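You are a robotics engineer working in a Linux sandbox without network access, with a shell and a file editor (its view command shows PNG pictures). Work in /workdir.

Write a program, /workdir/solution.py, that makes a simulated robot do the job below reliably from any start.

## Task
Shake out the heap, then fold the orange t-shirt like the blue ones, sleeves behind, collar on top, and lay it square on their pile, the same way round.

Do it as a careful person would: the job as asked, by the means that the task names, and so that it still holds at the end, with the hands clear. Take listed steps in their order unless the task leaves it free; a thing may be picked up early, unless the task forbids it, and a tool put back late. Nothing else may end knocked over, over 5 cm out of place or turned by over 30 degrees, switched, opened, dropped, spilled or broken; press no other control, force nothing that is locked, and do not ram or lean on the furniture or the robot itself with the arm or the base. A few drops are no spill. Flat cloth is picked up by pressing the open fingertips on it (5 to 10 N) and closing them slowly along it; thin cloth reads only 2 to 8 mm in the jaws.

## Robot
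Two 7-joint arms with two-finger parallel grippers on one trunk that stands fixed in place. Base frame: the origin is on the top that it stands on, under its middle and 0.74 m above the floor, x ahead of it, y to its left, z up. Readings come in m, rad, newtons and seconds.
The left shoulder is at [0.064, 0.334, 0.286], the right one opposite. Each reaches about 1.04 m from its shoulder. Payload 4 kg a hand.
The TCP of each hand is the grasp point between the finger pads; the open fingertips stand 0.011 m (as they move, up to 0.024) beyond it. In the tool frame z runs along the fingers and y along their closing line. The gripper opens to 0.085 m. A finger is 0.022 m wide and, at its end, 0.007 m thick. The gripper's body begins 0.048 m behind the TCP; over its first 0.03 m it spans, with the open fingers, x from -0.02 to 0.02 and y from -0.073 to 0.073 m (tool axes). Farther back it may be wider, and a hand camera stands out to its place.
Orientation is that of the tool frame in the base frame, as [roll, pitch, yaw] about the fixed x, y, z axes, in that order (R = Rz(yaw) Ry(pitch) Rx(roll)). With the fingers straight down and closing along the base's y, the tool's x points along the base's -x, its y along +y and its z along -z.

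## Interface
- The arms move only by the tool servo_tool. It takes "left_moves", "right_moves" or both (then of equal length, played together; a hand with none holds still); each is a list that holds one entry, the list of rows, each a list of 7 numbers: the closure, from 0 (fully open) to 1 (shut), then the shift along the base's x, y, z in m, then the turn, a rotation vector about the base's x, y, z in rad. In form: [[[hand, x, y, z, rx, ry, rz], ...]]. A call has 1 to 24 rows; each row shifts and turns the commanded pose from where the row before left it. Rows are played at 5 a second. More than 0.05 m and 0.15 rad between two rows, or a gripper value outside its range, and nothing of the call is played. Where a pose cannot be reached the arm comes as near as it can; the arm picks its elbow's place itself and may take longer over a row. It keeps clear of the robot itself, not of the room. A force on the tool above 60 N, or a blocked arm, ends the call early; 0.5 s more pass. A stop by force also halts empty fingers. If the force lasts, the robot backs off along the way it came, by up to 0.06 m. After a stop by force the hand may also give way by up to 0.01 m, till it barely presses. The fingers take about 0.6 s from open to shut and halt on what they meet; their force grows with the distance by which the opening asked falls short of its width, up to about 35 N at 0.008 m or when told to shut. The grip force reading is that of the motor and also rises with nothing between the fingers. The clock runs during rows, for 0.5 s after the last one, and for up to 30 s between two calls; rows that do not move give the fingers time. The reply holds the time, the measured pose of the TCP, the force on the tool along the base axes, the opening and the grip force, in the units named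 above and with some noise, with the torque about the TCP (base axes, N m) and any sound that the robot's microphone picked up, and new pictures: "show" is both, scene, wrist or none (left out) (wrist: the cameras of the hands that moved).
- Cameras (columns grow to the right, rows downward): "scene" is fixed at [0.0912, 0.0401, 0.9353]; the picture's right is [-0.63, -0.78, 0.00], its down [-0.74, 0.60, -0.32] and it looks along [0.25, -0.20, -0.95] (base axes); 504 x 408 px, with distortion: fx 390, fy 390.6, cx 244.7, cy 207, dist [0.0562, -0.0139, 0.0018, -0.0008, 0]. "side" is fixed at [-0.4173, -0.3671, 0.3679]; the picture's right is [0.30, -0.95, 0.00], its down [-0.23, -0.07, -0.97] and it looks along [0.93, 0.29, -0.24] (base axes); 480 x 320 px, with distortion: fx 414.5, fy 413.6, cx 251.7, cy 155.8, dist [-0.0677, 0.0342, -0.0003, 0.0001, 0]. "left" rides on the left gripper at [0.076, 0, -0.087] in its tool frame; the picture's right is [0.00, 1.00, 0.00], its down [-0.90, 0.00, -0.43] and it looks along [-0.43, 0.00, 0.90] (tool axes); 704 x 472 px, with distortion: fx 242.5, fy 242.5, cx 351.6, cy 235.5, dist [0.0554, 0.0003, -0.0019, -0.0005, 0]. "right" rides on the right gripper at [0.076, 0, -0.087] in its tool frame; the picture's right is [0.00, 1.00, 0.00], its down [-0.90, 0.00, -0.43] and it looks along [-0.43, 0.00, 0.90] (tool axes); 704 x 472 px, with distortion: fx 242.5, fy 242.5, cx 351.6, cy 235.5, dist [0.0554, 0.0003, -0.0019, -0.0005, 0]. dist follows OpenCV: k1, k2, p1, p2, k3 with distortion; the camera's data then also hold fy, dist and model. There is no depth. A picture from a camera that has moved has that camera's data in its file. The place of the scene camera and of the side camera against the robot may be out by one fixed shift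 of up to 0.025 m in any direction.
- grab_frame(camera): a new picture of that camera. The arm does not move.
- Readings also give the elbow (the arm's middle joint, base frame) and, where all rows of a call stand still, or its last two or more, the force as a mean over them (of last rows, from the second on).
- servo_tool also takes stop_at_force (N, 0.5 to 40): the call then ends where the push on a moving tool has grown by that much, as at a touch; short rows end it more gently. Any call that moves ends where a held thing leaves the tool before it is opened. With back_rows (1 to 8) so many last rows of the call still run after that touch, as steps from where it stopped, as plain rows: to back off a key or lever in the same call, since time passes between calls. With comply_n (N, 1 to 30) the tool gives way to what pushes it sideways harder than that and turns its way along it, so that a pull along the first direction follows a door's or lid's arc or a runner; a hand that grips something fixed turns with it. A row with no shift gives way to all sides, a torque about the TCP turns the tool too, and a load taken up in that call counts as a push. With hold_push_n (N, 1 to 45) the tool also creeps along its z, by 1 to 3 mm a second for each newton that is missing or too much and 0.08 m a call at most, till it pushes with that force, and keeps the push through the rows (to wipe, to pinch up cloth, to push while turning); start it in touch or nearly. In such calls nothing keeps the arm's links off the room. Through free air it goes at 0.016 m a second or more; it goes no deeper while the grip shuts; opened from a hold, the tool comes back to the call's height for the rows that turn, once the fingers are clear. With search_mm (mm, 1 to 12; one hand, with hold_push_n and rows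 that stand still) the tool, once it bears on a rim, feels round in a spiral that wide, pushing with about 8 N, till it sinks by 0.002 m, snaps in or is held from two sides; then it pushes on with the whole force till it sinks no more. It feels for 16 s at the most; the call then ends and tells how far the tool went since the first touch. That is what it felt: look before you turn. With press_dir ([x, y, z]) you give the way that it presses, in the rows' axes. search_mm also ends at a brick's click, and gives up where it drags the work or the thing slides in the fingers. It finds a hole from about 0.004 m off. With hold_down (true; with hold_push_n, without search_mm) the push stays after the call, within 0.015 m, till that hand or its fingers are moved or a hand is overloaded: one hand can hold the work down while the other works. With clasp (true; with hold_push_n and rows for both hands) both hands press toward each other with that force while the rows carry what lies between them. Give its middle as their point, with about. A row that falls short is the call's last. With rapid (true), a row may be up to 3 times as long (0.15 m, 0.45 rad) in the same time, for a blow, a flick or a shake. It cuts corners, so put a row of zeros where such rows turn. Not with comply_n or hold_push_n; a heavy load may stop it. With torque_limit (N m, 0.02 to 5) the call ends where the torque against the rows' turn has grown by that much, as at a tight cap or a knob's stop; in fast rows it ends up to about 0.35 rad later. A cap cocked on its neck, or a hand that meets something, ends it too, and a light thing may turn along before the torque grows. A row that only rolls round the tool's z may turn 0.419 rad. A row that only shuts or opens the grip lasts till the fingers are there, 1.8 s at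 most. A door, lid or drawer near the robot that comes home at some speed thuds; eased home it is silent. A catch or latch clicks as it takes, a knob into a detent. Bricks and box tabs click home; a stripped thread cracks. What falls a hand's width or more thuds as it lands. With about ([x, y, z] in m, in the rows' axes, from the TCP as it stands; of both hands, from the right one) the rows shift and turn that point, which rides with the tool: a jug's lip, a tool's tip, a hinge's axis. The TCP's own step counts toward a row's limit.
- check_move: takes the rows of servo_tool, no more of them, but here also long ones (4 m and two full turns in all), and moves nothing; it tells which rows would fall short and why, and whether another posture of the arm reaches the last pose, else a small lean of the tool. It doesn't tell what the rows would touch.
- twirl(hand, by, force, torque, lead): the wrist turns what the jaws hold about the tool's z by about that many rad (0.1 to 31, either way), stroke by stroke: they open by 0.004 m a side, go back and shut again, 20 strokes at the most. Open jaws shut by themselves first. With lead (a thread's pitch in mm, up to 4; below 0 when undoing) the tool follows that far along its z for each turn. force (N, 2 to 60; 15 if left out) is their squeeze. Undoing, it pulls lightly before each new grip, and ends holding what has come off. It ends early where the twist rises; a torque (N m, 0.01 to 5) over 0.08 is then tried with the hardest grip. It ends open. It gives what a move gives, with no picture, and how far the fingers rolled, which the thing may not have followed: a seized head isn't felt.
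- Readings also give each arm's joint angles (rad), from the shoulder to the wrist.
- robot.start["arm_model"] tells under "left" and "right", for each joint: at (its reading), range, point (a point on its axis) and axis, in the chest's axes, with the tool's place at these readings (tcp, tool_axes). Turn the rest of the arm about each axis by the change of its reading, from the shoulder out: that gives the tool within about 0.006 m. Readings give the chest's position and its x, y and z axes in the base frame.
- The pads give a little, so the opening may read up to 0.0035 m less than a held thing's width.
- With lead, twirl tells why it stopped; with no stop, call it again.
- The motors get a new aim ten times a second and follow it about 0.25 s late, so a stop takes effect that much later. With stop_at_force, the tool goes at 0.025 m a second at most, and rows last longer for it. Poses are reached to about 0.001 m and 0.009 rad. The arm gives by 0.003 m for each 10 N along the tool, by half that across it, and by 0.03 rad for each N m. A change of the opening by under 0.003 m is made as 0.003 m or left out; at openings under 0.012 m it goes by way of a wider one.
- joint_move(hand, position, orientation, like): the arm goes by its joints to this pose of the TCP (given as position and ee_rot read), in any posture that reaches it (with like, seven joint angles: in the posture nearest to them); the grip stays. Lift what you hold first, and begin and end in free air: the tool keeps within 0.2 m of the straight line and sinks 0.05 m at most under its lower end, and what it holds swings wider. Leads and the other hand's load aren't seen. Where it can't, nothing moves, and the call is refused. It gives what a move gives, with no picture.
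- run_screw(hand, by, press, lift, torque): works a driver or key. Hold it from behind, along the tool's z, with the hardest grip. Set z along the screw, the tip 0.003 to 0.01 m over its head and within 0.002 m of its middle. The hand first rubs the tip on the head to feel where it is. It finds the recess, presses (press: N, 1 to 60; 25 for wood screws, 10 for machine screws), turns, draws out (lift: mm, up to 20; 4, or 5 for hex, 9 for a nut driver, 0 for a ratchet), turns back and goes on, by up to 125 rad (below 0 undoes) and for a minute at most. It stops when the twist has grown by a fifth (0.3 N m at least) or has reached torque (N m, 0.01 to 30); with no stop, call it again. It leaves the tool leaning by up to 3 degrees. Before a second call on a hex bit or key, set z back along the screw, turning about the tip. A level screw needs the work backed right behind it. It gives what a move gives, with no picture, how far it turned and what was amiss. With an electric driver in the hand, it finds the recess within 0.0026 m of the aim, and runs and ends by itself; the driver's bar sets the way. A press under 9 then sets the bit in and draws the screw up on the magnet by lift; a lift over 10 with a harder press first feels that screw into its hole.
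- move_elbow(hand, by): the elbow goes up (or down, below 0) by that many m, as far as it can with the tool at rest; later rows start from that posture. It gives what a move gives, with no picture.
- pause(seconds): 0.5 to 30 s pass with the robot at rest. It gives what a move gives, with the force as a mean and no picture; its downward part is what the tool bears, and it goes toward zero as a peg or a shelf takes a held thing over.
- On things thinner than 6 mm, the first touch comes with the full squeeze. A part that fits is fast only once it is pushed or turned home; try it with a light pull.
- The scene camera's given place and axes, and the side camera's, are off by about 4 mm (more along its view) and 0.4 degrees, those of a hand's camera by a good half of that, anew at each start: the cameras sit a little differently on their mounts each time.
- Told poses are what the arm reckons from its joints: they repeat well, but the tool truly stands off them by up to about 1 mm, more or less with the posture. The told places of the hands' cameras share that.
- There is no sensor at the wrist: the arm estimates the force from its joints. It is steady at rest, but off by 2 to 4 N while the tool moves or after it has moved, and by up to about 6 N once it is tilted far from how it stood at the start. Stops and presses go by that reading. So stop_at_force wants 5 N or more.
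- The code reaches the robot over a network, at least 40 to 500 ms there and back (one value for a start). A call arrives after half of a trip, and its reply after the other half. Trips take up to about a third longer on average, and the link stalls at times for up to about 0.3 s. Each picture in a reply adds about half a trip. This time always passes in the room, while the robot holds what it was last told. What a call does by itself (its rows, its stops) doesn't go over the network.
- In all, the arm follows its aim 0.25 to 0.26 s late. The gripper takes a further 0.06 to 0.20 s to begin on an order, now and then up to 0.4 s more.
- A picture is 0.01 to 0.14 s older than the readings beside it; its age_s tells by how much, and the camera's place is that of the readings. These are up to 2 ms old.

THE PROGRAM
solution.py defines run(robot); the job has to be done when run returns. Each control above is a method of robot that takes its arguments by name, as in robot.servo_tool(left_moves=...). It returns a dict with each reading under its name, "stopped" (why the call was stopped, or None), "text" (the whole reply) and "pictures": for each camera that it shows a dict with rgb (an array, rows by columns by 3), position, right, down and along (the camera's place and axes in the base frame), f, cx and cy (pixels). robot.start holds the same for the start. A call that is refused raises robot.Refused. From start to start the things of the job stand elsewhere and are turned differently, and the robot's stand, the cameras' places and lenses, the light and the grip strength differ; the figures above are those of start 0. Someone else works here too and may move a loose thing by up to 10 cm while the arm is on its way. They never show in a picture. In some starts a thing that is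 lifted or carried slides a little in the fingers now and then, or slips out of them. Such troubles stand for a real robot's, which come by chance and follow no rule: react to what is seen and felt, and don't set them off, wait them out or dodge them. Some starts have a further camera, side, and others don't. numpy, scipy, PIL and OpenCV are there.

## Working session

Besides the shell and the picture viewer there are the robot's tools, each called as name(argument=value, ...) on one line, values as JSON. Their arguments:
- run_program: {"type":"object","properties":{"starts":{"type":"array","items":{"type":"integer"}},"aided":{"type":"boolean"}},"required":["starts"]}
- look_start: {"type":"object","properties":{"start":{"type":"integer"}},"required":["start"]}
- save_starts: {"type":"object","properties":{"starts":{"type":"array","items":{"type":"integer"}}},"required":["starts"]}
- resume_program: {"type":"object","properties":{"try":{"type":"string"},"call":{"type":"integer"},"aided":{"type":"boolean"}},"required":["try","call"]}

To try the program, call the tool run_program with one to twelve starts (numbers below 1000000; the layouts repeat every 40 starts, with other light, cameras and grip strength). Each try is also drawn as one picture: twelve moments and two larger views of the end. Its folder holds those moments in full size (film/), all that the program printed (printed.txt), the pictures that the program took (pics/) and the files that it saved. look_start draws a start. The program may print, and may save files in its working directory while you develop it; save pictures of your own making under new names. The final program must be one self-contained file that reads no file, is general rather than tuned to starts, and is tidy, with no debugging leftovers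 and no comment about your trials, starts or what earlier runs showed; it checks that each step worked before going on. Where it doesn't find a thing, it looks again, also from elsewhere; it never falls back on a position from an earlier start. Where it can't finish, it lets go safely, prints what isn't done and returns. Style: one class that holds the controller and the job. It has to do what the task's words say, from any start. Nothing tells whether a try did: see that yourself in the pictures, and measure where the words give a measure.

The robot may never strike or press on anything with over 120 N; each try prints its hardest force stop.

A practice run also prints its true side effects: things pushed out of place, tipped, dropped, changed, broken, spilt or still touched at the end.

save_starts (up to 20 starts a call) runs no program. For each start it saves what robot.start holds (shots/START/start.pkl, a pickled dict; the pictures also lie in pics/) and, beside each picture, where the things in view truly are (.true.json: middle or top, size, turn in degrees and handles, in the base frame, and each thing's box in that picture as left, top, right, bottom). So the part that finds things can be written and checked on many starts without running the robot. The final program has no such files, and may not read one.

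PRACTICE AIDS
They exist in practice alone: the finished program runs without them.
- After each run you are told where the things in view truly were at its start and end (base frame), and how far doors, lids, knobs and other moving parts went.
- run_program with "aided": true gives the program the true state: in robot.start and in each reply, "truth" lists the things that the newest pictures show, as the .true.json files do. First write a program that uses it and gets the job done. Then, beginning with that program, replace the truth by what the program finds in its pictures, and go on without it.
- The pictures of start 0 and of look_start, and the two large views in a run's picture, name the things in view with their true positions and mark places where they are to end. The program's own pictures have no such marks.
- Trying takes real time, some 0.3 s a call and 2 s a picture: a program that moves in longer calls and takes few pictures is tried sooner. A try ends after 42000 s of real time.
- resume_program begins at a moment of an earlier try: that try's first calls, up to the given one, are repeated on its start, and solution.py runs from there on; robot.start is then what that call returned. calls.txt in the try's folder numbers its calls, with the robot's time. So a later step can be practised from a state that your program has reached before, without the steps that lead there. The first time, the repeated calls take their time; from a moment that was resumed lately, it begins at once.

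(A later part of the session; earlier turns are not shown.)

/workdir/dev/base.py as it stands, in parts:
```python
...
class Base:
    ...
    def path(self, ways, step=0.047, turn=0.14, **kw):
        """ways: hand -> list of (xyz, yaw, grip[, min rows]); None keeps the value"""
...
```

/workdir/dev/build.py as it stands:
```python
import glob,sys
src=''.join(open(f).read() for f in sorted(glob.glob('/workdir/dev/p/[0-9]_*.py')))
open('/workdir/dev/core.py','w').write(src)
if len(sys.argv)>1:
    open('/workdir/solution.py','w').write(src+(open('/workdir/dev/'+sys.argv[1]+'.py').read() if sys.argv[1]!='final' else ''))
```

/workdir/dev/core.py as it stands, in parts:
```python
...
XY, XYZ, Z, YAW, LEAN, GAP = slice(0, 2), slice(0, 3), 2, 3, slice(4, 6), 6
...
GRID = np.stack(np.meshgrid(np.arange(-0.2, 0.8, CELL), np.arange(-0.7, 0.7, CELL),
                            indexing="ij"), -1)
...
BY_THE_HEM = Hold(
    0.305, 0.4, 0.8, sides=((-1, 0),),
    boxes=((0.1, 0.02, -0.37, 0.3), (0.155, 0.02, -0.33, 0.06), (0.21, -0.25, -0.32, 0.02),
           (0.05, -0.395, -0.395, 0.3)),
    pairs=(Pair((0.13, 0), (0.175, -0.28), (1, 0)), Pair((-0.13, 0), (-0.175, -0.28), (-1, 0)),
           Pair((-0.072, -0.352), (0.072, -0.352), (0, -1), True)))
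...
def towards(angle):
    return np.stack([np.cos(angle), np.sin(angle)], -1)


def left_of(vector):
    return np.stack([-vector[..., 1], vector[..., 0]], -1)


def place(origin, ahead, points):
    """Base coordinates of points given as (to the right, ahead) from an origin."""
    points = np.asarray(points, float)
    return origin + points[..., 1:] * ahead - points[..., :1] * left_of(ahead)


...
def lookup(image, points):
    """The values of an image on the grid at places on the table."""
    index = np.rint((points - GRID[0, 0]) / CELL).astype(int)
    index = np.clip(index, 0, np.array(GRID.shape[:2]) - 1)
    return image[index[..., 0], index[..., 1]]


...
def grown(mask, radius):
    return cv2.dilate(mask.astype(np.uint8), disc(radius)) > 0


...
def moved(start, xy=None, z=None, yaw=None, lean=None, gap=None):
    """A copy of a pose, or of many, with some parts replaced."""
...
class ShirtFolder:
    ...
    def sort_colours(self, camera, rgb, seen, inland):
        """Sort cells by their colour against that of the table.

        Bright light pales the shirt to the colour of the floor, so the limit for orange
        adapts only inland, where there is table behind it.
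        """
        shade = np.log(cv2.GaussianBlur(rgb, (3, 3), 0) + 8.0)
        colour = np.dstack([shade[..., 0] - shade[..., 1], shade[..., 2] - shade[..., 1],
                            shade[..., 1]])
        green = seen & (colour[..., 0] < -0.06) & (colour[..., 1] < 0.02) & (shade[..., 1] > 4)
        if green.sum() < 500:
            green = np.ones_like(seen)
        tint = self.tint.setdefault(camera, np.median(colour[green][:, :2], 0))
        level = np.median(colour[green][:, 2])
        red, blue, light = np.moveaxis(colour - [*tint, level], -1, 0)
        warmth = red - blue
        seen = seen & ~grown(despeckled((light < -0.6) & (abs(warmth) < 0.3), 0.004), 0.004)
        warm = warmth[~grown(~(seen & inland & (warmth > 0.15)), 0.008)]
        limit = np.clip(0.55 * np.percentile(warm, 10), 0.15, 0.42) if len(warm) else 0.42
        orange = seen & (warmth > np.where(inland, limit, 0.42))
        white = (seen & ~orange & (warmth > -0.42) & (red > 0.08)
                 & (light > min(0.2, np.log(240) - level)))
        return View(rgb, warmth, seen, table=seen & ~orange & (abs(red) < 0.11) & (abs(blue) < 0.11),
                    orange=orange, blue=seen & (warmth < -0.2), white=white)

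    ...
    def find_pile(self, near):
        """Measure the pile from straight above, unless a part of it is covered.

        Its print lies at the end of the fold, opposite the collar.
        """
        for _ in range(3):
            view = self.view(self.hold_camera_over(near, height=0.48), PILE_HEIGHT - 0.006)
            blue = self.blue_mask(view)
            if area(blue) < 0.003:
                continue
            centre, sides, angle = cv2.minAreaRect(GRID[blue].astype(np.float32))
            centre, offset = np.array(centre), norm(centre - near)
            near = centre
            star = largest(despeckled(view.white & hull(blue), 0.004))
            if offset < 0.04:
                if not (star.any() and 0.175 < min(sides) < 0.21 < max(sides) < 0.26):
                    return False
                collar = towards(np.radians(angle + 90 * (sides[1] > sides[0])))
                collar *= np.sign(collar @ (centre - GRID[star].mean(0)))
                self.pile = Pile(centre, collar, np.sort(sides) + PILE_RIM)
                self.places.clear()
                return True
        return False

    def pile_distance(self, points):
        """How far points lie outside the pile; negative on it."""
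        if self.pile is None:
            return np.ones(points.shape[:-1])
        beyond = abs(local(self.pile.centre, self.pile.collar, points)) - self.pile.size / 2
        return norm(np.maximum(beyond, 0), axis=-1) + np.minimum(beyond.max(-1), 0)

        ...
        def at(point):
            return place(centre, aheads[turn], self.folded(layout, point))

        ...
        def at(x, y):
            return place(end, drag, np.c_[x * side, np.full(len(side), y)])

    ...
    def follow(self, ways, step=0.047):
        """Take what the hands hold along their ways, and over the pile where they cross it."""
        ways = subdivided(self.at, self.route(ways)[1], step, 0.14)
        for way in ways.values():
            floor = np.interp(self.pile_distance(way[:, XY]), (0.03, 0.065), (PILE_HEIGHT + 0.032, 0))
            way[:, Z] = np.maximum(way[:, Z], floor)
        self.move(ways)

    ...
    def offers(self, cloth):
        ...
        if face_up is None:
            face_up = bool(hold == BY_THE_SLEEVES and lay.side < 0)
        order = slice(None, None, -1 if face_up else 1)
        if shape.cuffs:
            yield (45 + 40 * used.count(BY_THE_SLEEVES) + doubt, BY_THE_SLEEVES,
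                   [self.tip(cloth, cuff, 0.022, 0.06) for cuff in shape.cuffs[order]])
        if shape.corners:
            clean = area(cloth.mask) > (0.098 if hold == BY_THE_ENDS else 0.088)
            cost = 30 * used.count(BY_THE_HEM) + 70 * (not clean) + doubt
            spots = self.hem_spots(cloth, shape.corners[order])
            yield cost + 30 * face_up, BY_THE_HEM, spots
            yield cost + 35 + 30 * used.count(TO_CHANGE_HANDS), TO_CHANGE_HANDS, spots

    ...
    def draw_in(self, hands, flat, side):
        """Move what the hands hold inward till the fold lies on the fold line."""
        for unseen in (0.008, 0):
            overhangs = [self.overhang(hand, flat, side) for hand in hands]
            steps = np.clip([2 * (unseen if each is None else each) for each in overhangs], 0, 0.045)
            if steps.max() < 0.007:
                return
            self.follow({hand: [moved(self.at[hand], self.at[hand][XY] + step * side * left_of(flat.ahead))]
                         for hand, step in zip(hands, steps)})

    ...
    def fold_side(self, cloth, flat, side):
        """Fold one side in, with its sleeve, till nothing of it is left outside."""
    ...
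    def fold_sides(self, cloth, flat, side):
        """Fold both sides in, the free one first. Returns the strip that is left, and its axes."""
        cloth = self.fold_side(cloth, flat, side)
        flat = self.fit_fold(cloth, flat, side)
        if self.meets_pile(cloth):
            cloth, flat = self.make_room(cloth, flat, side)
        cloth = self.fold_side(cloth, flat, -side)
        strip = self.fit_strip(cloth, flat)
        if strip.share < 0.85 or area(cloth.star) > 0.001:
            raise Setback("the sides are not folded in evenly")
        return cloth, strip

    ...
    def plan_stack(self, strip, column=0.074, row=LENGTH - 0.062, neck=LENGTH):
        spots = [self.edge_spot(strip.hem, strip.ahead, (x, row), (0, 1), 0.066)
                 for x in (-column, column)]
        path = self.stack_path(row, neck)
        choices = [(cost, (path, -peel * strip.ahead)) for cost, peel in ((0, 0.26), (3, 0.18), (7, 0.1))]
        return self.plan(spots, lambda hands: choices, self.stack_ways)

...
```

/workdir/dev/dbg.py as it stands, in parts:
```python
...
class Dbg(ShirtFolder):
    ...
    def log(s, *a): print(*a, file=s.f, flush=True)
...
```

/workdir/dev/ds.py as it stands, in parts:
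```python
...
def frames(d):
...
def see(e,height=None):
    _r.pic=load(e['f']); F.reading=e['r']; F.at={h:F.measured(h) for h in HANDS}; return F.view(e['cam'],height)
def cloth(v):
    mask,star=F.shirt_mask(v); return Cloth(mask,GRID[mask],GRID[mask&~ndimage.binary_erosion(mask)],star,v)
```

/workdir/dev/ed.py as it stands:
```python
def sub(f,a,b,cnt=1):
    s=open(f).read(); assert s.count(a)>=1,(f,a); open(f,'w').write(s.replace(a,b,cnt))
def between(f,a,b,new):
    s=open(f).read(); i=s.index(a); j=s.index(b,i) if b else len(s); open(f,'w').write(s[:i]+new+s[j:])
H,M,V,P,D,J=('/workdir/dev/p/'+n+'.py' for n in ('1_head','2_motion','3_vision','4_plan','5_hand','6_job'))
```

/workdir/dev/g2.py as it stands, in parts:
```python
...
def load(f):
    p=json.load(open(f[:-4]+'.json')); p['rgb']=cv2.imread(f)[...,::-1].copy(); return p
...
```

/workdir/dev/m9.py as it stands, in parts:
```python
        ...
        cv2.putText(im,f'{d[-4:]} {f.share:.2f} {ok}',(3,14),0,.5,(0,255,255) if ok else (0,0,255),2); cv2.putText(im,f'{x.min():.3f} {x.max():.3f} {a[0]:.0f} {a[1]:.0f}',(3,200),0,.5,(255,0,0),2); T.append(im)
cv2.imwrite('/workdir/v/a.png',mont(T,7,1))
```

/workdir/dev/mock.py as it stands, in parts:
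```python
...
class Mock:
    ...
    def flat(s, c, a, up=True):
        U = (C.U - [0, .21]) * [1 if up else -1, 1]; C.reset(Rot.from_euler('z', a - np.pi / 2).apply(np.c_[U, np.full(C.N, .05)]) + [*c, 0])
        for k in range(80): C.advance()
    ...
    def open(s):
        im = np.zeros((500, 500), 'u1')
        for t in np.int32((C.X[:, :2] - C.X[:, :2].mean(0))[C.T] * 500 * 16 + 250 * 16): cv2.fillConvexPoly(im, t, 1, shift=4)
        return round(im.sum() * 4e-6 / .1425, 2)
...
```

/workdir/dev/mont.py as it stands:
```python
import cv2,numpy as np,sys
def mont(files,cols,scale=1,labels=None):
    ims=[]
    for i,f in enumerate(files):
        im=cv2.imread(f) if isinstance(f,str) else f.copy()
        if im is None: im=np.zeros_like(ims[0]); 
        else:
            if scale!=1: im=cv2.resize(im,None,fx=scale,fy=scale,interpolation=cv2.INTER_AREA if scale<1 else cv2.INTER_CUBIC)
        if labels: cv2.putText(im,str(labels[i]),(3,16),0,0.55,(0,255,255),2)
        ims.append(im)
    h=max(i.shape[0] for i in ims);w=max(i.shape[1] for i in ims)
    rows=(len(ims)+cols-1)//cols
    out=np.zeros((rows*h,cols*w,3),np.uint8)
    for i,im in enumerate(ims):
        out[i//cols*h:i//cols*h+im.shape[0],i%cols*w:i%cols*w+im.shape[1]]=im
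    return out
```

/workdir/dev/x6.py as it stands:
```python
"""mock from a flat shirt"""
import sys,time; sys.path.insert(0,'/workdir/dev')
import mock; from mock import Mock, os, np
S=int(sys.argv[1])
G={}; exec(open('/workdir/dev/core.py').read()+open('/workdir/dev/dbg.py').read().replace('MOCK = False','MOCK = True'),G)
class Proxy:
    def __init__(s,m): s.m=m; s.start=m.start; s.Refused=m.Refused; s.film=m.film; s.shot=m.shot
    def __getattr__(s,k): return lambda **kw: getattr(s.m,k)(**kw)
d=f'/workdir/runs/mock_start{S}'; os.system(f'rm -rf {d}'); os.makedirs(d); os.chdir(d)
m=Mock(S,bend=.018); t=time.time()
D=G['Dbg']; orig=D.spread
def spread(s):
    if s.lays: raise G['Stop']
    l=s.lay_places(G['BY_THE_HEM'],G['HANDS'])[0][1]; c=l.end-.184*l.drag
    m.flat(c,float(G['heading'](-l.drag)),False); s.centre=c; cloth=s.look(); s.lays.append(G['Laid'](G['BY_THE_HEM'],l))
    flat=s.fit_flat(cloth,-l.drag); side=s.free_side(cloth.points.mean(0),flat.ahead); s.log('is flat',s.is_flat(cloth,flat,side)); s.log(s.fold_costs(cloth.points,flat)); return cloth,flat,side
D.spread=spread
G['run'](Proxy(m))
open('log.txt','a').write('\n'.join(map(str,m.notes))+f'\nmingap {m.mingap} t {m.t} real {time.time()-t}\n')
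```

```bash
cd /workdir/dev; python3 - <<'EOF'
from ed import *
sub(J,"""            cost = 30 * used.count(BY_THE_HEM) + 70 * (not clean) + doubt
""","""            cost = (30 if clean else 60) * used.count(BY_THE_HEM) + 70 * (not clean) + doubt
""")
sub(J,"""            self.follow({hand: [moved(self.at[hand], self.at[hand][XY] + step * side * left_of(flat.ahead))]
                         for hand, step in zip(hands, steps)})""","""            inward = side * left_of(flat.ahead)
            self.follow({hand: [moved(self.at[hand], self.at[hand][XY] + step * inward)]
                         for hand, step in zip(hands, steps)})""")
sub(J,"""        choices = [(cost, (path, -peel * strip.ahead)) for cost, peel in ((0, 0.26), (3, 0.18), (7, 0.1))]""",
"""        choices = [(cost, (path, -peel * strip.ahead))
                   for cost, peel in ((0, 0.26), (3, 0.18), (7, 0.1))]""")
EOF
python3 build.py dbg; awk 'length>104{print FILENAME": "FNR": "length}' core.py; rm -rf p014; cp -r p p014; (timeout 300 python3 x6.py 9) 2>&1 | tail -5; cd ..;  grep -E "LAY|SETBACK|STACK|flat \[|strip|Traceback|Error|stopped|is flat|SLIDE|overhang|fold edge|mingap|HIT|end l" runs/mock_start9/log.txt | cut -c1-200; grep -n "MOCK = \|^CAP" solution.py
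```

```text
core.py: 1017: 105
core.py: 1404: 105
   flat [ 0.089 -0.272] 52.6 1.0 -0.234 0.233
   is flat True
is flat True
   overhang right -0.009 hand at [-0.051  0.021] m03_overrawr.png
   overhang left -0.012 hand at [-0.003  0.309] m05_overrawl.png
   fold edge -1 [0.084 0.082 0.08  0.08  0.078 0.077 0.075 0.075] other [0.158 0.158 0.157 0.158 0.158 0.2   0.217 0.233] pile 0.035
   overhang right -0.007 hand at [0.057 0.025] m08_overrawr.png
   overhang left 0.001 hand at [0.016 0.315] m10_overrawl.png
   overhang right -0.007 hand at [0.057 0.022] m13_overrawr.png
   overhang left 0.005 hand at [0.055 0.332] m15_overrawl.png
   overhang right -0.008 hand at [0.057 0.022] m17_overrawr.png
   overhang left 0.001 hand at [0.045 0.332] m19_overrawl.png
   overhang right 0.019 hand at [0.076 0.146] m22_overrawr.png
   overhang left 0.007 hand at [0.056 0.325] m24_overrawl.png
   overhang right -0.018 hand at [0.038 0.146] m26_overrawr.png
   overhang left 0.001 hand at [0.042 0.325] m28_overrawl.png
   strip [ 0.076 -0.264] 43.7 1.0 [-0.093 -0.025] [0.093 0.416] [np.float64(0.181), np.float64(0.178), np.float64(0.173), np.float64(0.171), np.float64(0.17)]
[310s 94 #123] looked end l [0.314, 0.016, 0.463] F[0.5, -0.6, 0.9] w0.085 r [0.36, -0.5, 0.33] F[-0.8, -1.0, 0.4] w0.085
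STACK BAD [[-0.999, -0.977, 0.15, 0.163], [-0.213, -0.2, 0.369, 0.4]]
[310s 94 #123] end l [0.314, 0.016, 0.463] F[0.5, -0.6, 0.9] w0.085 r [0.36, -0.5, 0.33] F[-0.8, -1.0, 0.4] w0.085
mingap 0.01506813879159161 t 310.4000000000021 real 94.03092622756958
1695:CAP = 10000
1696:MOCK = False
```

```bash
cd /workdir; cut -c1-230 runs/mock_start9/log.txt | grep -vE "joint_move|move_elbow" | tail -62; python3 - <<'EOF'
import sys,glob; sys.path.insert(0,'/workdir/dev')
from mont import *
fs=[f for f in sorted(glob.glob('/workdir/runs/mock_start9/m*.png')) if 'over' not in f and '_w' not in f]
T=[]
for f in fs:
    im=cv2.resize(cv2.imread(f),(490,350)); cv2.putText(im,f.split('/')[-1],(3,20),0,.6,(0,255,255),2); T.append(im)
cv2.imwrite('/workdir/v/a.png',mont(T,4,1))
EOF
```

```text
   pile [0.497 0.109] 143.1 [0.199 0.244] True
[34s 8 #12] surveyed l [0.476, 0.141, 0.393] F[0.9, -1.1, -0.8] w0.085 r [0.36, -0.5, 0.33] F[0.1, 0.3, -1.4] w0.085
   table 0.586
[38s 30 #15] looked heap l [0.215, -0.102, 0.463] F[0.2, 0.0, -0.2] w0.085 r [0.36, -0.5, 0.33] F[0.5, 0.5, 1.0] w0.085
   truth {'own_corners': [[0.213, -0.368, 0.002], [-0.036, -0.177, 0.002], [0.106, 0.136, 0.002], [0.479, -0.15, 0.002]], 'neck': [0.33, 0.043, 0.002], 'lies_open': 0.98, 'top_z': 0.002} area 0.138 star 0.0
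   flat [ 0.089 -0.272] 52.6 1.0 -0.234 0.233
   is flat True
is flat True
   plan 5.1 (0.1s) [[0.206, -0.336], [0.436, -0.149]] {'r': [0.21, -0.33, 0.03, 0.92, 0.29, 0.38], 'l': [0.44, -0.15, 0.02, 0.92, 0.0, 0.0]} 
   plan 6.6 (0.0s) [[-0.003, -0.176], [0.118, 0.094]] {'r': [0.0, -0.17, 0.03, 1.05, 0.18, 0.31], 'l': [0.12, 0.09, 0.03, 0.79, -0.08, -0.09]} 
   plan 2.0 (0.2s) [[0.248, 0.057], [0.365, -0.033]] {'l': [0.25, 0.06, 0.03, -0.65, -0.1, 0.07], 'r': [0.37, -0.03, 0.03, -0.65, 0.1, -0.07]} 
[np.float64(5.129563105369002), np.float64(6.557974887795146), np.float64(1.9838972588338821)]
   plan 6.6 (0.1s) [[-0.003, -0.176], [0.118, 0.094]] {'r': [0.0, -0.17, 0.03, 1.05, 0.18, 0.31], 'l': [0.12, 0.09, 0.03, 0.79, -0.08, -0.09]} 
[65s 32 #24] pinched l [0.116, 0.092, 0.025] F[0.3, -0.9, 7.6] w0.005 r [0.001, -0.169, 0.026] F[-0.7, 0.1, 9.3] w0.005
   overhang right -0.009 hand at [-0.051  0.021] m03_overrawr.png
   overhang left -0.012 hand at [-0.003  0.309] m05_overrawl.png
[90s 35 #33] looked side l [0.213, -0.103, 0.463] F[0.3, 0.1, 0.5] w0.085 r [0.36, -0.5, 0.33] F[0.5, 2.0, -0.4] w0.085
   truth {'own_corners': [[0.213, -0.368, 0.002], [0.066, -0.264, 0.006], [0.346, -0.068, 0.006], [0.478, -0.15, 0.002]], 'neck': [0.328, 0.042, 0.002], 'lies_open': 0.7, 'top_z': 0.027} area 0.101 star 0.0
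   fold edge -1 [0.084 0.082 0.08  0.08  0.078 0.077 0.075 0.075] other [0.158 0.158 0.157 0.158 0.158 0.2   0.217 0.233] pile 0.035
   plan 4.9 (0.1s) [[0.205, -0.335], [0.436, -0.148]] {'r': [0.21, -0.33, 0.03, 0.89, 0.3, 0.37], 'l': [0.44, -0.15, 0.02, 0.89, 0.0, 0.0]} 
[115s 36 #42] pinched l [0.436, -0.148, 0.024] F[0.1, 0.4, 5.7] w0.005 r [0.212, -0.327, 0.025] F[0.2, -0.8, 8.9] w0.005
   overhang right -0.007 hand at [0.057 0.025] m08_overrawr.png
   overhang left 0.001 hand at [0.016 0.315] m10_overrawl.png
[139s 40 #51] looked side l [0.221, -0.109, 0.463] F[-2.1, 0.6, 0.6] w0.085 r [0.36, -0.5, 0.33] F[0.0, 0.8, -0.1] w0.085
   truth {'own_corners': [[0.21, -0.37, 0.002], [0.04, -0.253, 0.005], [0.35, -0.096, 0.007], [0.429, -0.085, 0.026]], 'neck': [0.33, 0.036, 0.002], 'lies_open': 0.65, 'top_z': 0.035} area 0.094 star 0.0
   plan 4.9 (0.1s) [[0.204, -0.337], [0.416, -0.11]] {'r': [0.21, -0.33, 0.03, 0.89, 0.3, 0.37], 'l': [0.42, -0.11, 0.02, 0.89, 0.0, 0.0]} 
[165s 44 #60] pinched l [0.416, -0.11, 0.024] F[0.2, 0.5, 5.7] w0.005 r [0.21, -0.329, 0.025] F[1.2, 1.4, 10.8] w0.005
   overhang right -0.007 hand at [0.057 0.022] m13_overrawr.png
   overhang left 0.005 hand at [0.055 0.332] m15_overrawl.png
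   overhang right -0.008 hand at [0.057 0.022] m17_overrawr.png
   overhang left 0.001 hand at [0.045 0.332] m19_overrawl.png
[191s 55 #72] looked side l [0.221, -0.109, 0.463] F[-0.2, 0.4, -0.8] w0.085 r [0.36, -0.5, 0.33] F[-1.4, -0.2, -0.8] w0.085
   truth {'own_corners': [[0.142, -0.229, 0.006], [0.038, -0.251, 0.005], [0.348, -0.096, 0.006], [0.421, -0.093, 0.034]], 'neck': [0.33, 0.032, 0.002], 'lies_open': 0.58, 'top_z': 0.044} area 0.085 star 0.0
   plan 0.9 (0.1s) [[0.267, -0.229], [0.411, -0.115]] {'r': [0.27, -0.23, 0.03, 0.89, 0.08, 0.09], 'l': [0.41, -0.11, 0.03, 0.89, 0.08, 0.09]} 
[216s 58 #81] pinched l [0.413, -0.113, 0.025] F[-1.7, -0.3, 7.6] w0.005 r [0.269, -0.228, 0.025] F[-0.1, 0.6, 7.0] w0.005
   overhang right 0.019 hand at [0.076 0.146] m22_overrawr.png
   overhang left 0.007 hand at [0.056 0.325] m24_overrawl.png
   overhang right -0.018 hand at [0.038 0.146] m26_overrawr.png
   overhang left 0.001 hand at [0.042 0.325] m28_overrawl.png
[242s 68 #93] looked side l [0.221, -0.109, 0.463] F[0.1, -0.6, 0.0] w0.085 r [0.36, -0.5, 0.33] F[0.5, 0.8, 0.1] w0.085
   truth {'own_corners': [[0.108, -0.268, 0.006], [0.023, -0.24, 0.003], [0.344, -0.119, 0.011], [0.314, -0.005, 0.011]], 'neck': [0.332, 0.033, 0.002], 'lies_open': 0.49, 'top_z': 0.026} area 0.071 star 0.0
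   strip [ 0.076 -0.264] 43.7 1.0 [-0.093 -0.025] [0.093 0.416] [np.float64(0.181), np.float64(0.178), np.float64(0.173), np.float64(0.171), np.float64(0.17)]
   pile [0.497 0.11 ] 143.0 [0.2   0.244] True
   plan 2.8 (0.3s) [[0.282, 0.025], [0.373, -0.071]] {'l': [0.28, 0.03, 0.03, -0.81, -0.17, 0.17], 'r': [0.37, -0.07, 0.03, -0.81, 0.08, -0.09]} 
[258s 72 #103] pinched l [0.278, 0.029, 0.026] F[0.7, 0.1, 7.8] w0.005 r [0.375, -0.072, 0.025] F[-0.1, 1.6, 7.6] w0.005
[267s 81 #106] stretched 0.136 -> 0.136 l [0.528, 0.171, 0.465] F[-0.1, 0.2, 1.0] w0.005 r [0.446, 0.063, 0.465] F[0.3, 0.3, 0.7] w0.005
   path {'left': [[0.068, 0.012], [0.068, -0.144], [0.068, -0.077], [0.068, -0.009], [0.068, 0.036], [0.068, 0.066]], 'right': [[-0.068, 0.012], [-0.068, -0.144], [-0.068, -0.077], [-0.068, -0.009], [-0.068, 0.036], [-0.068, 0.066
[267s 82 #108] hang l [0.528, 0.171, 0.465] F[-0.1, 0.2, 1.0] w0.005 r [0.446, 0.063, 0.465] F[0.3, 0.3, 0.7] w0.005
   on pile [[-0.048, 0.082, 0.123], [0.045, 0.079, 0.081], [-0.076, 0.022, 0.388], [0.02, 0.029, 0.453], [0.041, 0.006, 0.447]] 0.4748340845108032
[271s 86 #111] mid l [0.653, 0.078, 0.255] F[-2.6, -1.4, 0.2] w0.005 r [0.571, -0.031, 0.255] F[0.2, 1.0, -1.3] w0.005
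   on pile [[-0.081, 0.024, 0.044], [0.119, 0.044, 0.021], [-0.074, -0.129, 0.179], [0.018, -0.125, 0.238], [0.041, -0.15, 0.237]] 0.26644670963287354
[274s 91 #112] down l [0.485, 0.204, 0.078] F[-1.2, 1.1, -0.6] w0.005 r [0.403, 0.095, 0.078] F[1.2, -0.2, -0.4] w0.005
   on pile [[-0.088, 0.025, 0.044], [0.112, 0.045, 0.016], [-0.075, 0.031, 0.049], [0.008, 0.103, 0.059], [0.04, 0.058, 0.063]] 0.08855664730072021
[310s 94 #123] looked end l [0.314, 0.016, 0.463] F[0.5, -0.6, 0.9] w0.085 r [0.36, -0.5, 0.33] F[-0.8, -1.0, 0.4] w0.085
   truth {'own_corners': [[0.423, 0.053, 0.044], [0.529, 0.225, 0.016], [0.423, 0.071, 0.049], [0.403, 0.175, 0.044]], 'neck': [0.41, 0.213, 0.036], 'lies_open': 0.36, 'top_z': 0.074} area 0.086 star 0.0028
   on pile [[-0.09, 0.025, 0.044], [0.111, 0.044, 0.016], [-0.075, 0.036, 0.049], [-0.004, 0.114, 0.044], [0.03, 0.132, 0.036]] 0.07438517361879349
STACK BAD [[-0.999, -0.977, 0.15, 0.163], [-0.213, -0.2, 0.369, 0.4]]
[310s 94 #123] end l [0.314, 0.016, 0.463] F[0.5, -0.6, 0.9] w0.085 r [0.36, -0.5, 0.33] F[-0.8, -1.0, 0.4] w0.085

mingap 0.01506813879159161 t 310.4000000000021 real 94.03092622756958
```

View /workdir/v/a.png

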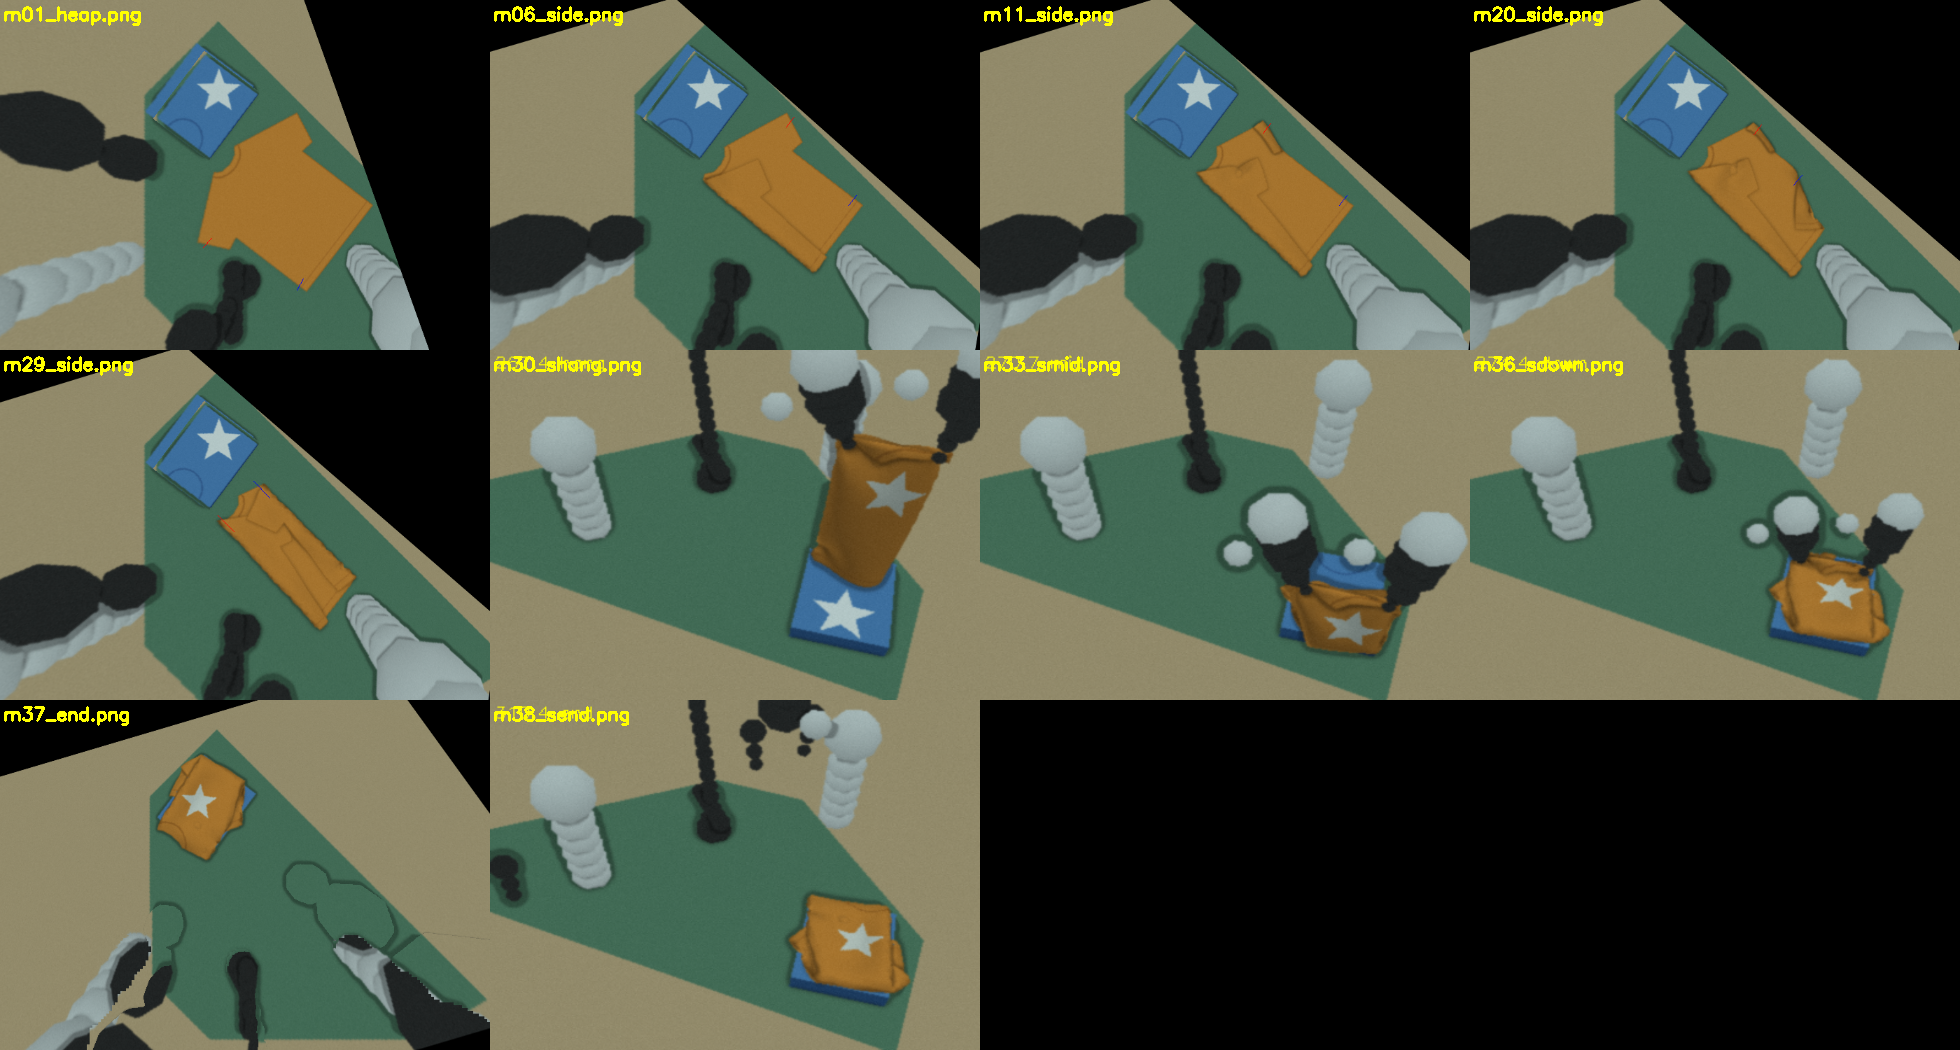

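```bash
cd /workdir/dev; cat m2.py; python3 - <<'EOF'
import glob,re,numpy as np
exec(open('/workdir/dev/core.py').read())
out=[]
for d in sorted(glob.glob('/workdir/runs/01[0-3]_start*')):
    try: e=np.load(d+'/edge.npy').astype(float)
    except: continue
    m=re.search(r'pile \[\s*(\S+)\s+(\S+)\s*\] (\S+) \[\s*(\S+)\s+(\S+)\s*\]',open(d+'/log.txt').read())
    if not m: continue
    c=np.array([float(m[1]),float(m[2])]); a=towards(np.radians(float(m[3])))
    P=place(c,a,np.array([(-1,-1),(1,-1),(1,1),(-1,1)])*[.0945,.1145])
    out.append((int(d.split('start')[1])%40,lookup(e,P).round(3).tolist()))
for o in sorted(out,key=lambda o:min(o[1]))[:14]: print(o)
EOF
```

```text
"""m2.py run starts: end pictures from the hand camera, in the pile's axes, large"""
from ds import *
run=sys.argv[1]; T=[]
for s in sys.argv[2].split(','):
    d=f'/workdir/runs/{run}_start{s}'; fr=frames(d); log=open(d+'/log.txt').read()
    for m in re.finditer(r'#(\d+)\] looked end',log):
        n=int(m[1])
        v=[float(x) for x in re.findall(r'pile \[ ?(\S+) +(\S+) *\] (\S+) \[(\S+) +(\S+) *\]',log[:m.start()])[-1]]
        F.pile=pile=Pile(np.array(v[:2]),towards(np.radians(v[2])),np.array(v[3:]))
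        for e in fr:
            if e['n']==n:
                pic=load(e['f'])
                u,vv=np.meshgrid(np.linspace(-.15,.15,450),np.linspace(.15,-.15,450)); Q=place(pile.centre,pile.collar,np.dstack([u,vv]))
                uv=np.asarray(proj(pic,np.dstack([Q,np.full(u.shape,.054)]).reshape(-1,3)),'f4').T.copy()
                im=cv2.remap(pic['rgb'],uv[:,0].reshape(u.shape).copy(),uv[:,1].reshape(u.shape).copy(),cv2.INTER_CUBIC)[...,::-1].copy()
                t=max((t for t in e['all'] or [] if 'blue' in t['name']),key=lambda t:t['centre'][2],default=None)
                C=place(np.array(t['centre'][:2]),towards(np.radians(t['yaw']+90)),np.array([(-1,-1),(1,-1),(1,1),(-1,1)])*(.0945,.1145)) if t else place(pile.centre,pile.collar,np.array([(-1,-1),(1,-1),(1,1),(-1,1)])*(.0945,.1145))
                c=local(pile.centre,pile.collar,C); cv2.polylines(im,[np.int32(np.c_[225+1500*c[:,0],225-1500*c[:,1]])],True,(255,255,255),1)
                st=re.search(r'STACK (\w+)',log[m.start():]); cv2.putText(im,s+' '+(st[1] if st else ''),(3,16),0,.6,(0,255,255),2); T.append(im)
cv2.imwrite('/workdir/v/a.png',mont(T,4,1))
(1, [0.014, -0.094, 0.096, 0.204])
(27, [0.058, -0.057, 0.101, 0.24])
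(7, [0.092, -0.028, 0.087, 0.233])
(27, [0.042, -0.006, 0.109, 0.27])
(14, [0.082, -0.002, 0.058, 0.205])
(21, [0.076, 0.01, 0.146, 0.264])
(16, [0.03, 0.051, 0.085, 0.252])
(1, [0.032, 0.054, 0.11, 0.26])
(1, [0.033, 0.059, 0.122, 0.259])
(6, [0.033, 0.068, 0.149, 0.247])
(9, [0.066, 0.036, 0.131, 0.282])
(8, [0.04, 0.068, 0.133, 0.267])
(10, [0.056, 0.044, 0.154, 0.284])
(20, [0.044, 0.067, 0.171, 0.27])
```

```bash
cd /workdir/dev; cat ds.py; python3 - <<'EOF'
import glob,re,numpy as np
exec(open('/workdir/dev/core.py').read())
out=[]
for d in sorted(glob.glob('/workdir/runs/01[0-3]_start*')):
    try: e=np.load(d+'/edge.npy').astype(float)
    except: continue
    m=re.search(r'pile \[\s*(\S+)\s+(\S+)\s*\] (\S+) \[\s*(\S+)\s+(\S+)\s*\]',open(d+'/log.txt').read())
    if not m: continue
    c=np.array([float(m[1]),float(m[2])]); a=towards(np.radians(float(m[3])))
    P=place(c,a,np.array([(-1,-1),(1,-1),(1,1),(-1,1)])*[.0945,.1145])
    out.append((d[14:],lookup(e,P).round(3).tolist()))
for o in sorted(out,key=lambda o:min(o[1]))[:14]: print(o)
EOF
```

```text
"""Replay of saved pictures through the present code."""
import sys,glob,re,pickle,json,os; sys.path.insert(0,'/workdir/dev')
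from core import *; from mont import mont; from g2 import load, proj
class R:
    def grab_frame(s,camera): return {'pictures':{camera:s.pic}}
_r=R(); _r.start=pickle.load(open('/workdir/shots/32/start.pkl','rb')); F=ShirtFolder(_r)
def px(p): i=(np.asarray(p)-GRID[0,0])/CELL; return (int(699-i[1]),int(499-i[0]))
def frames(d):
    H=pickle.load(open(d+'/hist.pkl','rb')); fs=[f for f in sorted(glob.glob(d+'/pics/*.png')) if '/000_' not in f]
    G=[]; last={}
    for i,(k,kw,r) in enumerate(H):
        last={**last,**r}
        if k=='grab_frame': G.append((i+1,kw['camera'],last))
    log=open(d+'/log.txt').read(); looks={int(m[1]):m[2] for m in re.finditer(r'#(\d+)\] looked (\w+)',log)}
    m=re.search(r'pile \[ ?(\S+) +(\S+) *\] (\S+) \[(\S+) +(\S+) *\]',log); v=[float(x) for x in m.groups()]
    F.pile=Pile(np.array(v[:2]),towards(np.radians(v[2])),np.array(v[3:])); F.edge_distance=np.load(d+'/edge.npy').astype(float); F.tint={}
    out=[]
    for (n,c,r),f in zip(G,fs):
        assert c in f,(c,f)
        out.append(dict(n=n,cam=c,r=r,f=f,tag=looks.get(n),truth=next((t for t in r.get('truth') or [] if 'orange' in t['name']),None),all=r.get('truth')))
    for e in out[:3]: see(e,0.)
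    return out
def see(e,height=None):
    _r.pic=load(e['f']); F.reading=e['r']; F.at={h:F.measured(h) for h in HANDS}; return F.view(e['cam'],height)
def cloth(v):
    mask,star=F.shirt_mask(v); return Cloth(mask,GRID[mask],GRID[mask&~ndimage.binary_erosion(mask)],star,v)
('010_start1', [0.014, -0.094, 0.096, 0.204])
('012_start2027', [0.058, -0.057, 0.101, 0.24])
('011_start1007', [0.092, -0.028, 0.087, 0.233])
('011_start1027', [0.042, -0.006, 0.109, 0.27])
('011_start1014', [0.082, -0.002, 0.058, 0.205])
('013_start3021', [0.076, 0.01, 0.146, 0.264])
('013_start3016', [0.03, 0.051, 0.085, 0.252])
('012_start2001', [0.032, 0.054, 0.11, 0.26])
('011_start1001', [0.033, 0.059, 0.122, 0.259])
('013_start3006', [0.033, 0.068, 0.149, 0.247])
('011_start1009', [0.066, 0.036, 0.131, 0.282])
('013_start3008', [0.04, 0.068, 0.133, 0.267])
('011_start1010', [0.056, 0.044, 0.154, 0.284])
('011_start1020', [0.044, 0.067, 0.171, 0.27])
```

```bash
cd /workdir/dev; cat > o1.py <<'EOF'
from ds import *
for d in sorted(glob.glob('/workdir/runs/01[23]_start*')):
    fr=frames(d); L=[e for e in fr if e['tag']]
    E=[e for e in L if e['tag']=='end'] or L[-1:]
    e=E[0]; v=see(e,.054 if e['tag']=='end' else None); c=cloth(v)
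    fl=v.seen&(F.edge_distance<-.05)&(F.edge_distance>-.2)&(v.warmth>.1)
    sh=~grown(~c.mask,.006)&~grown(c.star,.006)
    print(d[14:],e['tag'],'floor',np.percentile(v.warmth[fl],(50,90,99)).round(2) if fl.any() else None,'shirt',np.percentile(v.warmth[sh],(1,10,50)).round(2))
EOF
python3 o1.py
```

```text
012_start2001 end floor [0.33 0.41 0.46] shirt [0.37 0.43 0.51]
012_start2004 end floor [0.39 0.43 0.75] shirt [0.78 0.85 1.01]
012_start2007 end floor [0.4  0.43 0.77] shirt [0.79 0.9  1.03]
012_start2012 end floor [0.38 0.42 0.47] shirt [0.54 0.59 0.77]
012_start2013 end floor [0.4  0.44 0.48] shirt [0.76 0.87 0.98]
012_start2015 sleeves floor [0.39 0.46 0.53] shirt [0.71 0.78 0.87]
012_start2018 flap floor [0.38 0.41 0.46] shirt [0.37 0.47 0.66]
012_start2020 sleeves floor [0.43 0.47 0.51] shirt [0.89 0.99 1.08]
012_start2022 end floor [0.38 0.44 0.74] shirt [0.63 0.73 0.89]
012_start2027 end floor [0.39 0.43 0.48] shirt [0.6  0.65 0.77]
012_start2029 flat floor [0.4  0.44 0.47] shirt [0.81 0.87 0.99]
012_start2030 end floor [0.39 0.42 0.46] shirt [0.64 0.71 0.89]
013_start3000 again floor [0.4  0.44 0.49] shirt [0.53 0.59 0.74]
013_start3003 flat floor [0.39 0.43 0.46] shirt [0.72 0.78 0.89]
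013_start3005 swap floor [0.39 0.42 0.49] shirt [0.72 0.8  0.97]
013_start3006 end floor [0.41 0.45 0.69] shirt [0.66 0.95 1.04]
013_start3008 end floor [0.39 0.42 0.46] shirt [0.71 0.81 0.95]
013_start3011 end floor [0.39 0.44 0.49] shirt [0.68 0.72 0.81]
013_start3016 end floor [0.37 0.43 0.47] shirt [0.57 0.6  0.69]
013_start3017 flat floor [0.39 0.42 0.47] shirt [0.77 0.86 0.97]
013_start3018 end floor [0.35 0.44 0.79] shirt [0.43 0.5  0.77]
013_start3021 diam floor [0.4  0.45 0.49] shirt [0.83 0.89 0.98]
013_start3026 sleeves floor [0.41 0.45 0.49] shirt [0.64 0.75 0.88]
013_start3036 sleeves floor [0.39 0.43 0.47] shirt [0.74 0.78 0.87]
```

```bash
cd /workdir/dev; python3 - <<'EOF'
from ed import *
sub(V,"""        limit = np.clip(0.55 * np.percentile(warm, 10), 0.15, 0.42) if len(warm) else 0.42
        orange = seen & (warmth > np.where(inland, limit, 0.42))
""","""        pale = np.percentile(warm, 10) if len(warm) else 0.5
        orange = seen & (warmth > np.where(inland, np.clip(0.55 * pale, 0.15, 0.42),
                                           np.clip(0.8 * pale, 0.42, 0.55)))
""")
sub(V,"""        Bright light pales the shirt to the colour of the floor, so the limit for orange
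        adapts only inland, where there is table behind it.""","""        Bright light pales the shirt to the colour of the floor, so the limit for orange
        goes lower than that only inland, where there is table behind it.""")
sub(V,"""                self.places.clear()
""","""                self.edge_distance = np.maximum(self.edge_distance, 0.025 - self.pile_distance(GRID))
                self.places.clear()
""")
EOF
python3 build.py dbg; python3 o1.py | cut -c1-90 | head -8; rm -rf p014; cp -r p p014; (timeout 400 python3 x6.py 9) 2>&1 | tail -5; cd ..;  grep -E "SETBACK|STACK|Traceback|Error|mingap" runs/mock_start9/log.txt | cut -c1-200
```

```text
012_start2001 end floor [0.33 0.41 0.46] shirt [0.37 0.43 0.51]
012_start2004 end floor [0.39 0.43 0.75] shirt [0.78 0.85 1.01]
012_start2007 end floor [0.4  0.43 0.77] shirt [0.79 0.9  1.03]
012_start2012 end floor [0.38 0.42 0.47] shirt [0.54 0.59 0.77]
012_start2013 end floor [0.4  0.44 0.48] shirt [0.76 0.87 0.98]
012_start2015 sleeves floor [0.39 0.46 0.53] shirt [0.71 0.78 0.87]
012_start2018 flap floor [0.38 0.41 0.46] shirt [0.37 0.47 0.66]
012_start2020 sleeves floor [0.43 0.47 0.51] shirt [0.89 0.99 1.08]
[141s 36 #54] SETBACK the sides are not folded in evenly l [0.221, -0.109, 0.463] F[-0.2, -0.3, 0.7] w0.085 r [0.36, -0.5, 0.33] F[-0.2, -0.9, -0.1] w0.085
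mingap 0.01506813879159161 t 142.99999999999616 real 36.13260769844055
```

```bash
cd /workdir; cut -c1-250 runs/mock_start9/log.txt | grep -vE "joint_move|move_elbow" | tail -16
```

```text
   truth {'own_corners': [[0.213, -0.368, 0.002], [0.066, -0.264, 0.006], [0.346, -0.068, 0.006], [0.478, -0.15, 0.002]], 'neck': [0.328, 0.042, 0.002], 'lies_open': 0.7, 'top_z': 0.027} area 0.101 star 0.0
   fold edge -1 [0.084 0.082 0.08  0.08  0.078 0.077 0.075 0.075] other [0.158 0.158 0.157 0.158 0.158 0.2   0.217 0.233] pile 0.035
   plan 4.9 (0.1s) [[0.205, -0.335], [0.436, -0.148]] {'r': [0.21, -0.33, 0.03, 0.89, 0.3, 0.37], 'l': [0.44, -0.15, 0.02, 0.89, 0.0, 0.0]} 
[115s 32 #42] pinched l [0.436, -0.148, 0.024] F[0.1, 0.4, 5.7] w0.005 r [0.212, -0.327, 0.025] F[0.2, -0.8, 8.9] w0.005
   overhang right -0.007 hand at [0.057 0.025] m08_overrawr.png
   overhang left 0.005 hand at [0.016 0.315] m10_overrawl.png
   overhang right -0.009 hand at [0.057 0.025] m12_overrawr.png
   overhang left -0.001 hand at [0.006 0.315] m14_overrawl.png
[141s 36 #54] looked side l [0.221, -0.109, 0.463] F[-0.2, -0.3, 0.7] w0.085 r [0.36, -0.5, 0.33] F[-0.2, -0.9, -0.1] w0.085
   truth {'own_corners': [[0.124, -0.3, 0.006], [-0.034, -0.178, 0.002], [0.198, -0.126, 0.006], [0.29, 0.006, 0.012]], 'neck': [0.331, 0.037, 0.002], 'lies_open': 0.63, 'top_z': 0.025} area 0.089 star 0.0
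   strip [ 0.052 -0.243] 42.6 0.29 [-0.141 -0.019] [0.14  0.421] [np.float64(0.254), np.float64(0.256), np.float64(0.231), np.float64(0.186), np.float64(0.163)]
[141s 36 #54] SETBACK the sides are not folded in evenly l [0.221, -0.109, 0.463] F[-0.2, -0.3, 0.7] w0.085 r [0.36, -0.5, 0.33] F[-0.2, -0.9, -0.1] w0.085
    SHORT left 0.007 0.03 [ 0.22 -0.11  0.51 -0.71 -0.    0.    0.05] [1.213, 0.443, -0.007, 0.63, 0.004, 2.042, -0.503]
[143s 36 #55] end l [0.22, -0.106, 0.506] F[-0.8, -0.6, -0.0] w0.05 r [0.36, -0.5, 0.38] F[-1.5, 0.3, 0.6] w0.05
(142.2, 'short left 0.004 0.02 at [ 0.22 -0.11  0.51] q [ 1.21  0.45 -0.01  0.63  0.    2.04 -0.5 ]')
mingap 0.01506813879159161 t 142.99999999999616 real 36.13260769844055
```

```bash
cd /workdir/dev; python3 - <<'EOF'
from ed import *
sub(J,"""        cloth = self.fold_side(cloth, flat, -side)
""","""        for each in (-side, side):
            cloth = self.fold_side(cloth, flat, each)
""")
EOF
python3 build.py dbg; rm -rf p014; cp -r p p014; (timeout 400 python3 x6.py 9) 2>&1 | tail -5; cd ..;  grep -E "SETBACK|STACK|Traceback|Error|mingap" runs/mock_start9/log.txt | cut -c1-200
```

```text
[180s 48 #73] SETBACK the sides are not folded in evenly l [0.221, -0.109, 0.463] F[0.0, 0.6, -0.6] w0.085 r [0.36, -0.5, 0.33] F[0.8, -0.5, 0.6] w0.085
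mingap 0.0035468529074944542 t 182.09999999999394 real 48.3707709312439
```

```bash
cd /workdir; cut -c1-250 runs/mock_start9/log.txt | grep -vE "joint_move|move_elbow" | tail -16
```

```text
[141s 41 #54] looked side l [0.221, -0.109, 0.463] F[-0.2, -0.3, 0.7] w0.085 r [0.36, -0.5, 0.33] F[-0.2, -0.9, -0.1] w0.085
   truth {'own_corners': [[0.124, -0.3, 0.006], [-0.034, -0.178, 0.002], [0.198, -0.126, 0.006], [0.29, 0.006, 0.012]], 'neck': [0.331, 0.037, 0.002], 'lies_open': 0.63, 'top_z': 0.025} area 0.089 star 0.0
   plan 17.9 (0.2s) [[-0.0, -0.178], [0.096, -0.047]] {'r': [0.0, -0.17, 0.03, 1.15, 0.15, 0.33], 'l': [0.12, -0.05, 0.03, 0.5, 0.42, 0.23]} 
[161s 43 #62] pinched l [0.115, -0.05, 0.025] F[0.4, 0.4, 11.2] w0.005 r [0.003, -0.171, 0.026] F[-0.6, -0.6, 8.2] w0.005
   overhang right -0.009 hand at [-0.05   0.017] m17_overrawr.png
   overhang left 0.016 hand at [-0.042  0.179] m19_overrawl.png
   overhang right -0.017 hand at [-0.05   0.017] m21_overrawr.png
   overhang left -0.003 hand at [-0.01   0.179] m23_overrawl.png
[180s 48 #73] looked side l [0.221, -0.109, 0.463] F[0.0, 0.6, -0.6] w0.085 r [0.36, -0.5, 0.33] F[0.8, -0.5, 0.6] w0.085
   truth {'own_corners': [[0.21, -0.371, 0.002], [0.069, -0.269, 0.006], [0.293, -0.172, 0.006], [0.476, -0.158, 0.002]], 'neck': [0.33, 0.037, 0.002], 'lies_open': 0.66, 'top_z': 0.032} area 0.096 star 0.0
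   strip [ 0.103 -0.285] 41.4 0.0 [-0.136 -0.027] [0.149 0.411] [np.float64(0.243), np.float64(0.241), np.float64(0.234), np.float64(0.256), np.float64(0.263)]
[180s 48 #73] SETBACK the sides are not folded in evenly l [0.221, -0.109, 0.463] F[0.0, 0.6, -0.6] w0.085 r [0.36, -0.5, 0.33] F[0.8, -0.5, 0.6] w0.085
    SHORT left 0.007 0.03 [ 0.22 -0.11  0.51 -0.71 -0.    0.    0.05] [1.213, 0.444, -0.007, 0.63, 0.004, 2.042, -0.503]
[182s 48 #74] end l [0.22, -0.106, 0.506] F[1.1, 0.4, 0.5] w0.05 r [0.36, -0.5, 0.38] F[0.6, 0.4, -0.8] w0.05
(181.3, 'short left 0.004 0.02 at [ 0.22 -0.11  0.51] q [ 1.21  0.45 -0.01  0.63  0.01  2.04 -0.5 ]')
mingap 0.0035468529074944542 t 182.09999999999394 real 48.3707709312439
```

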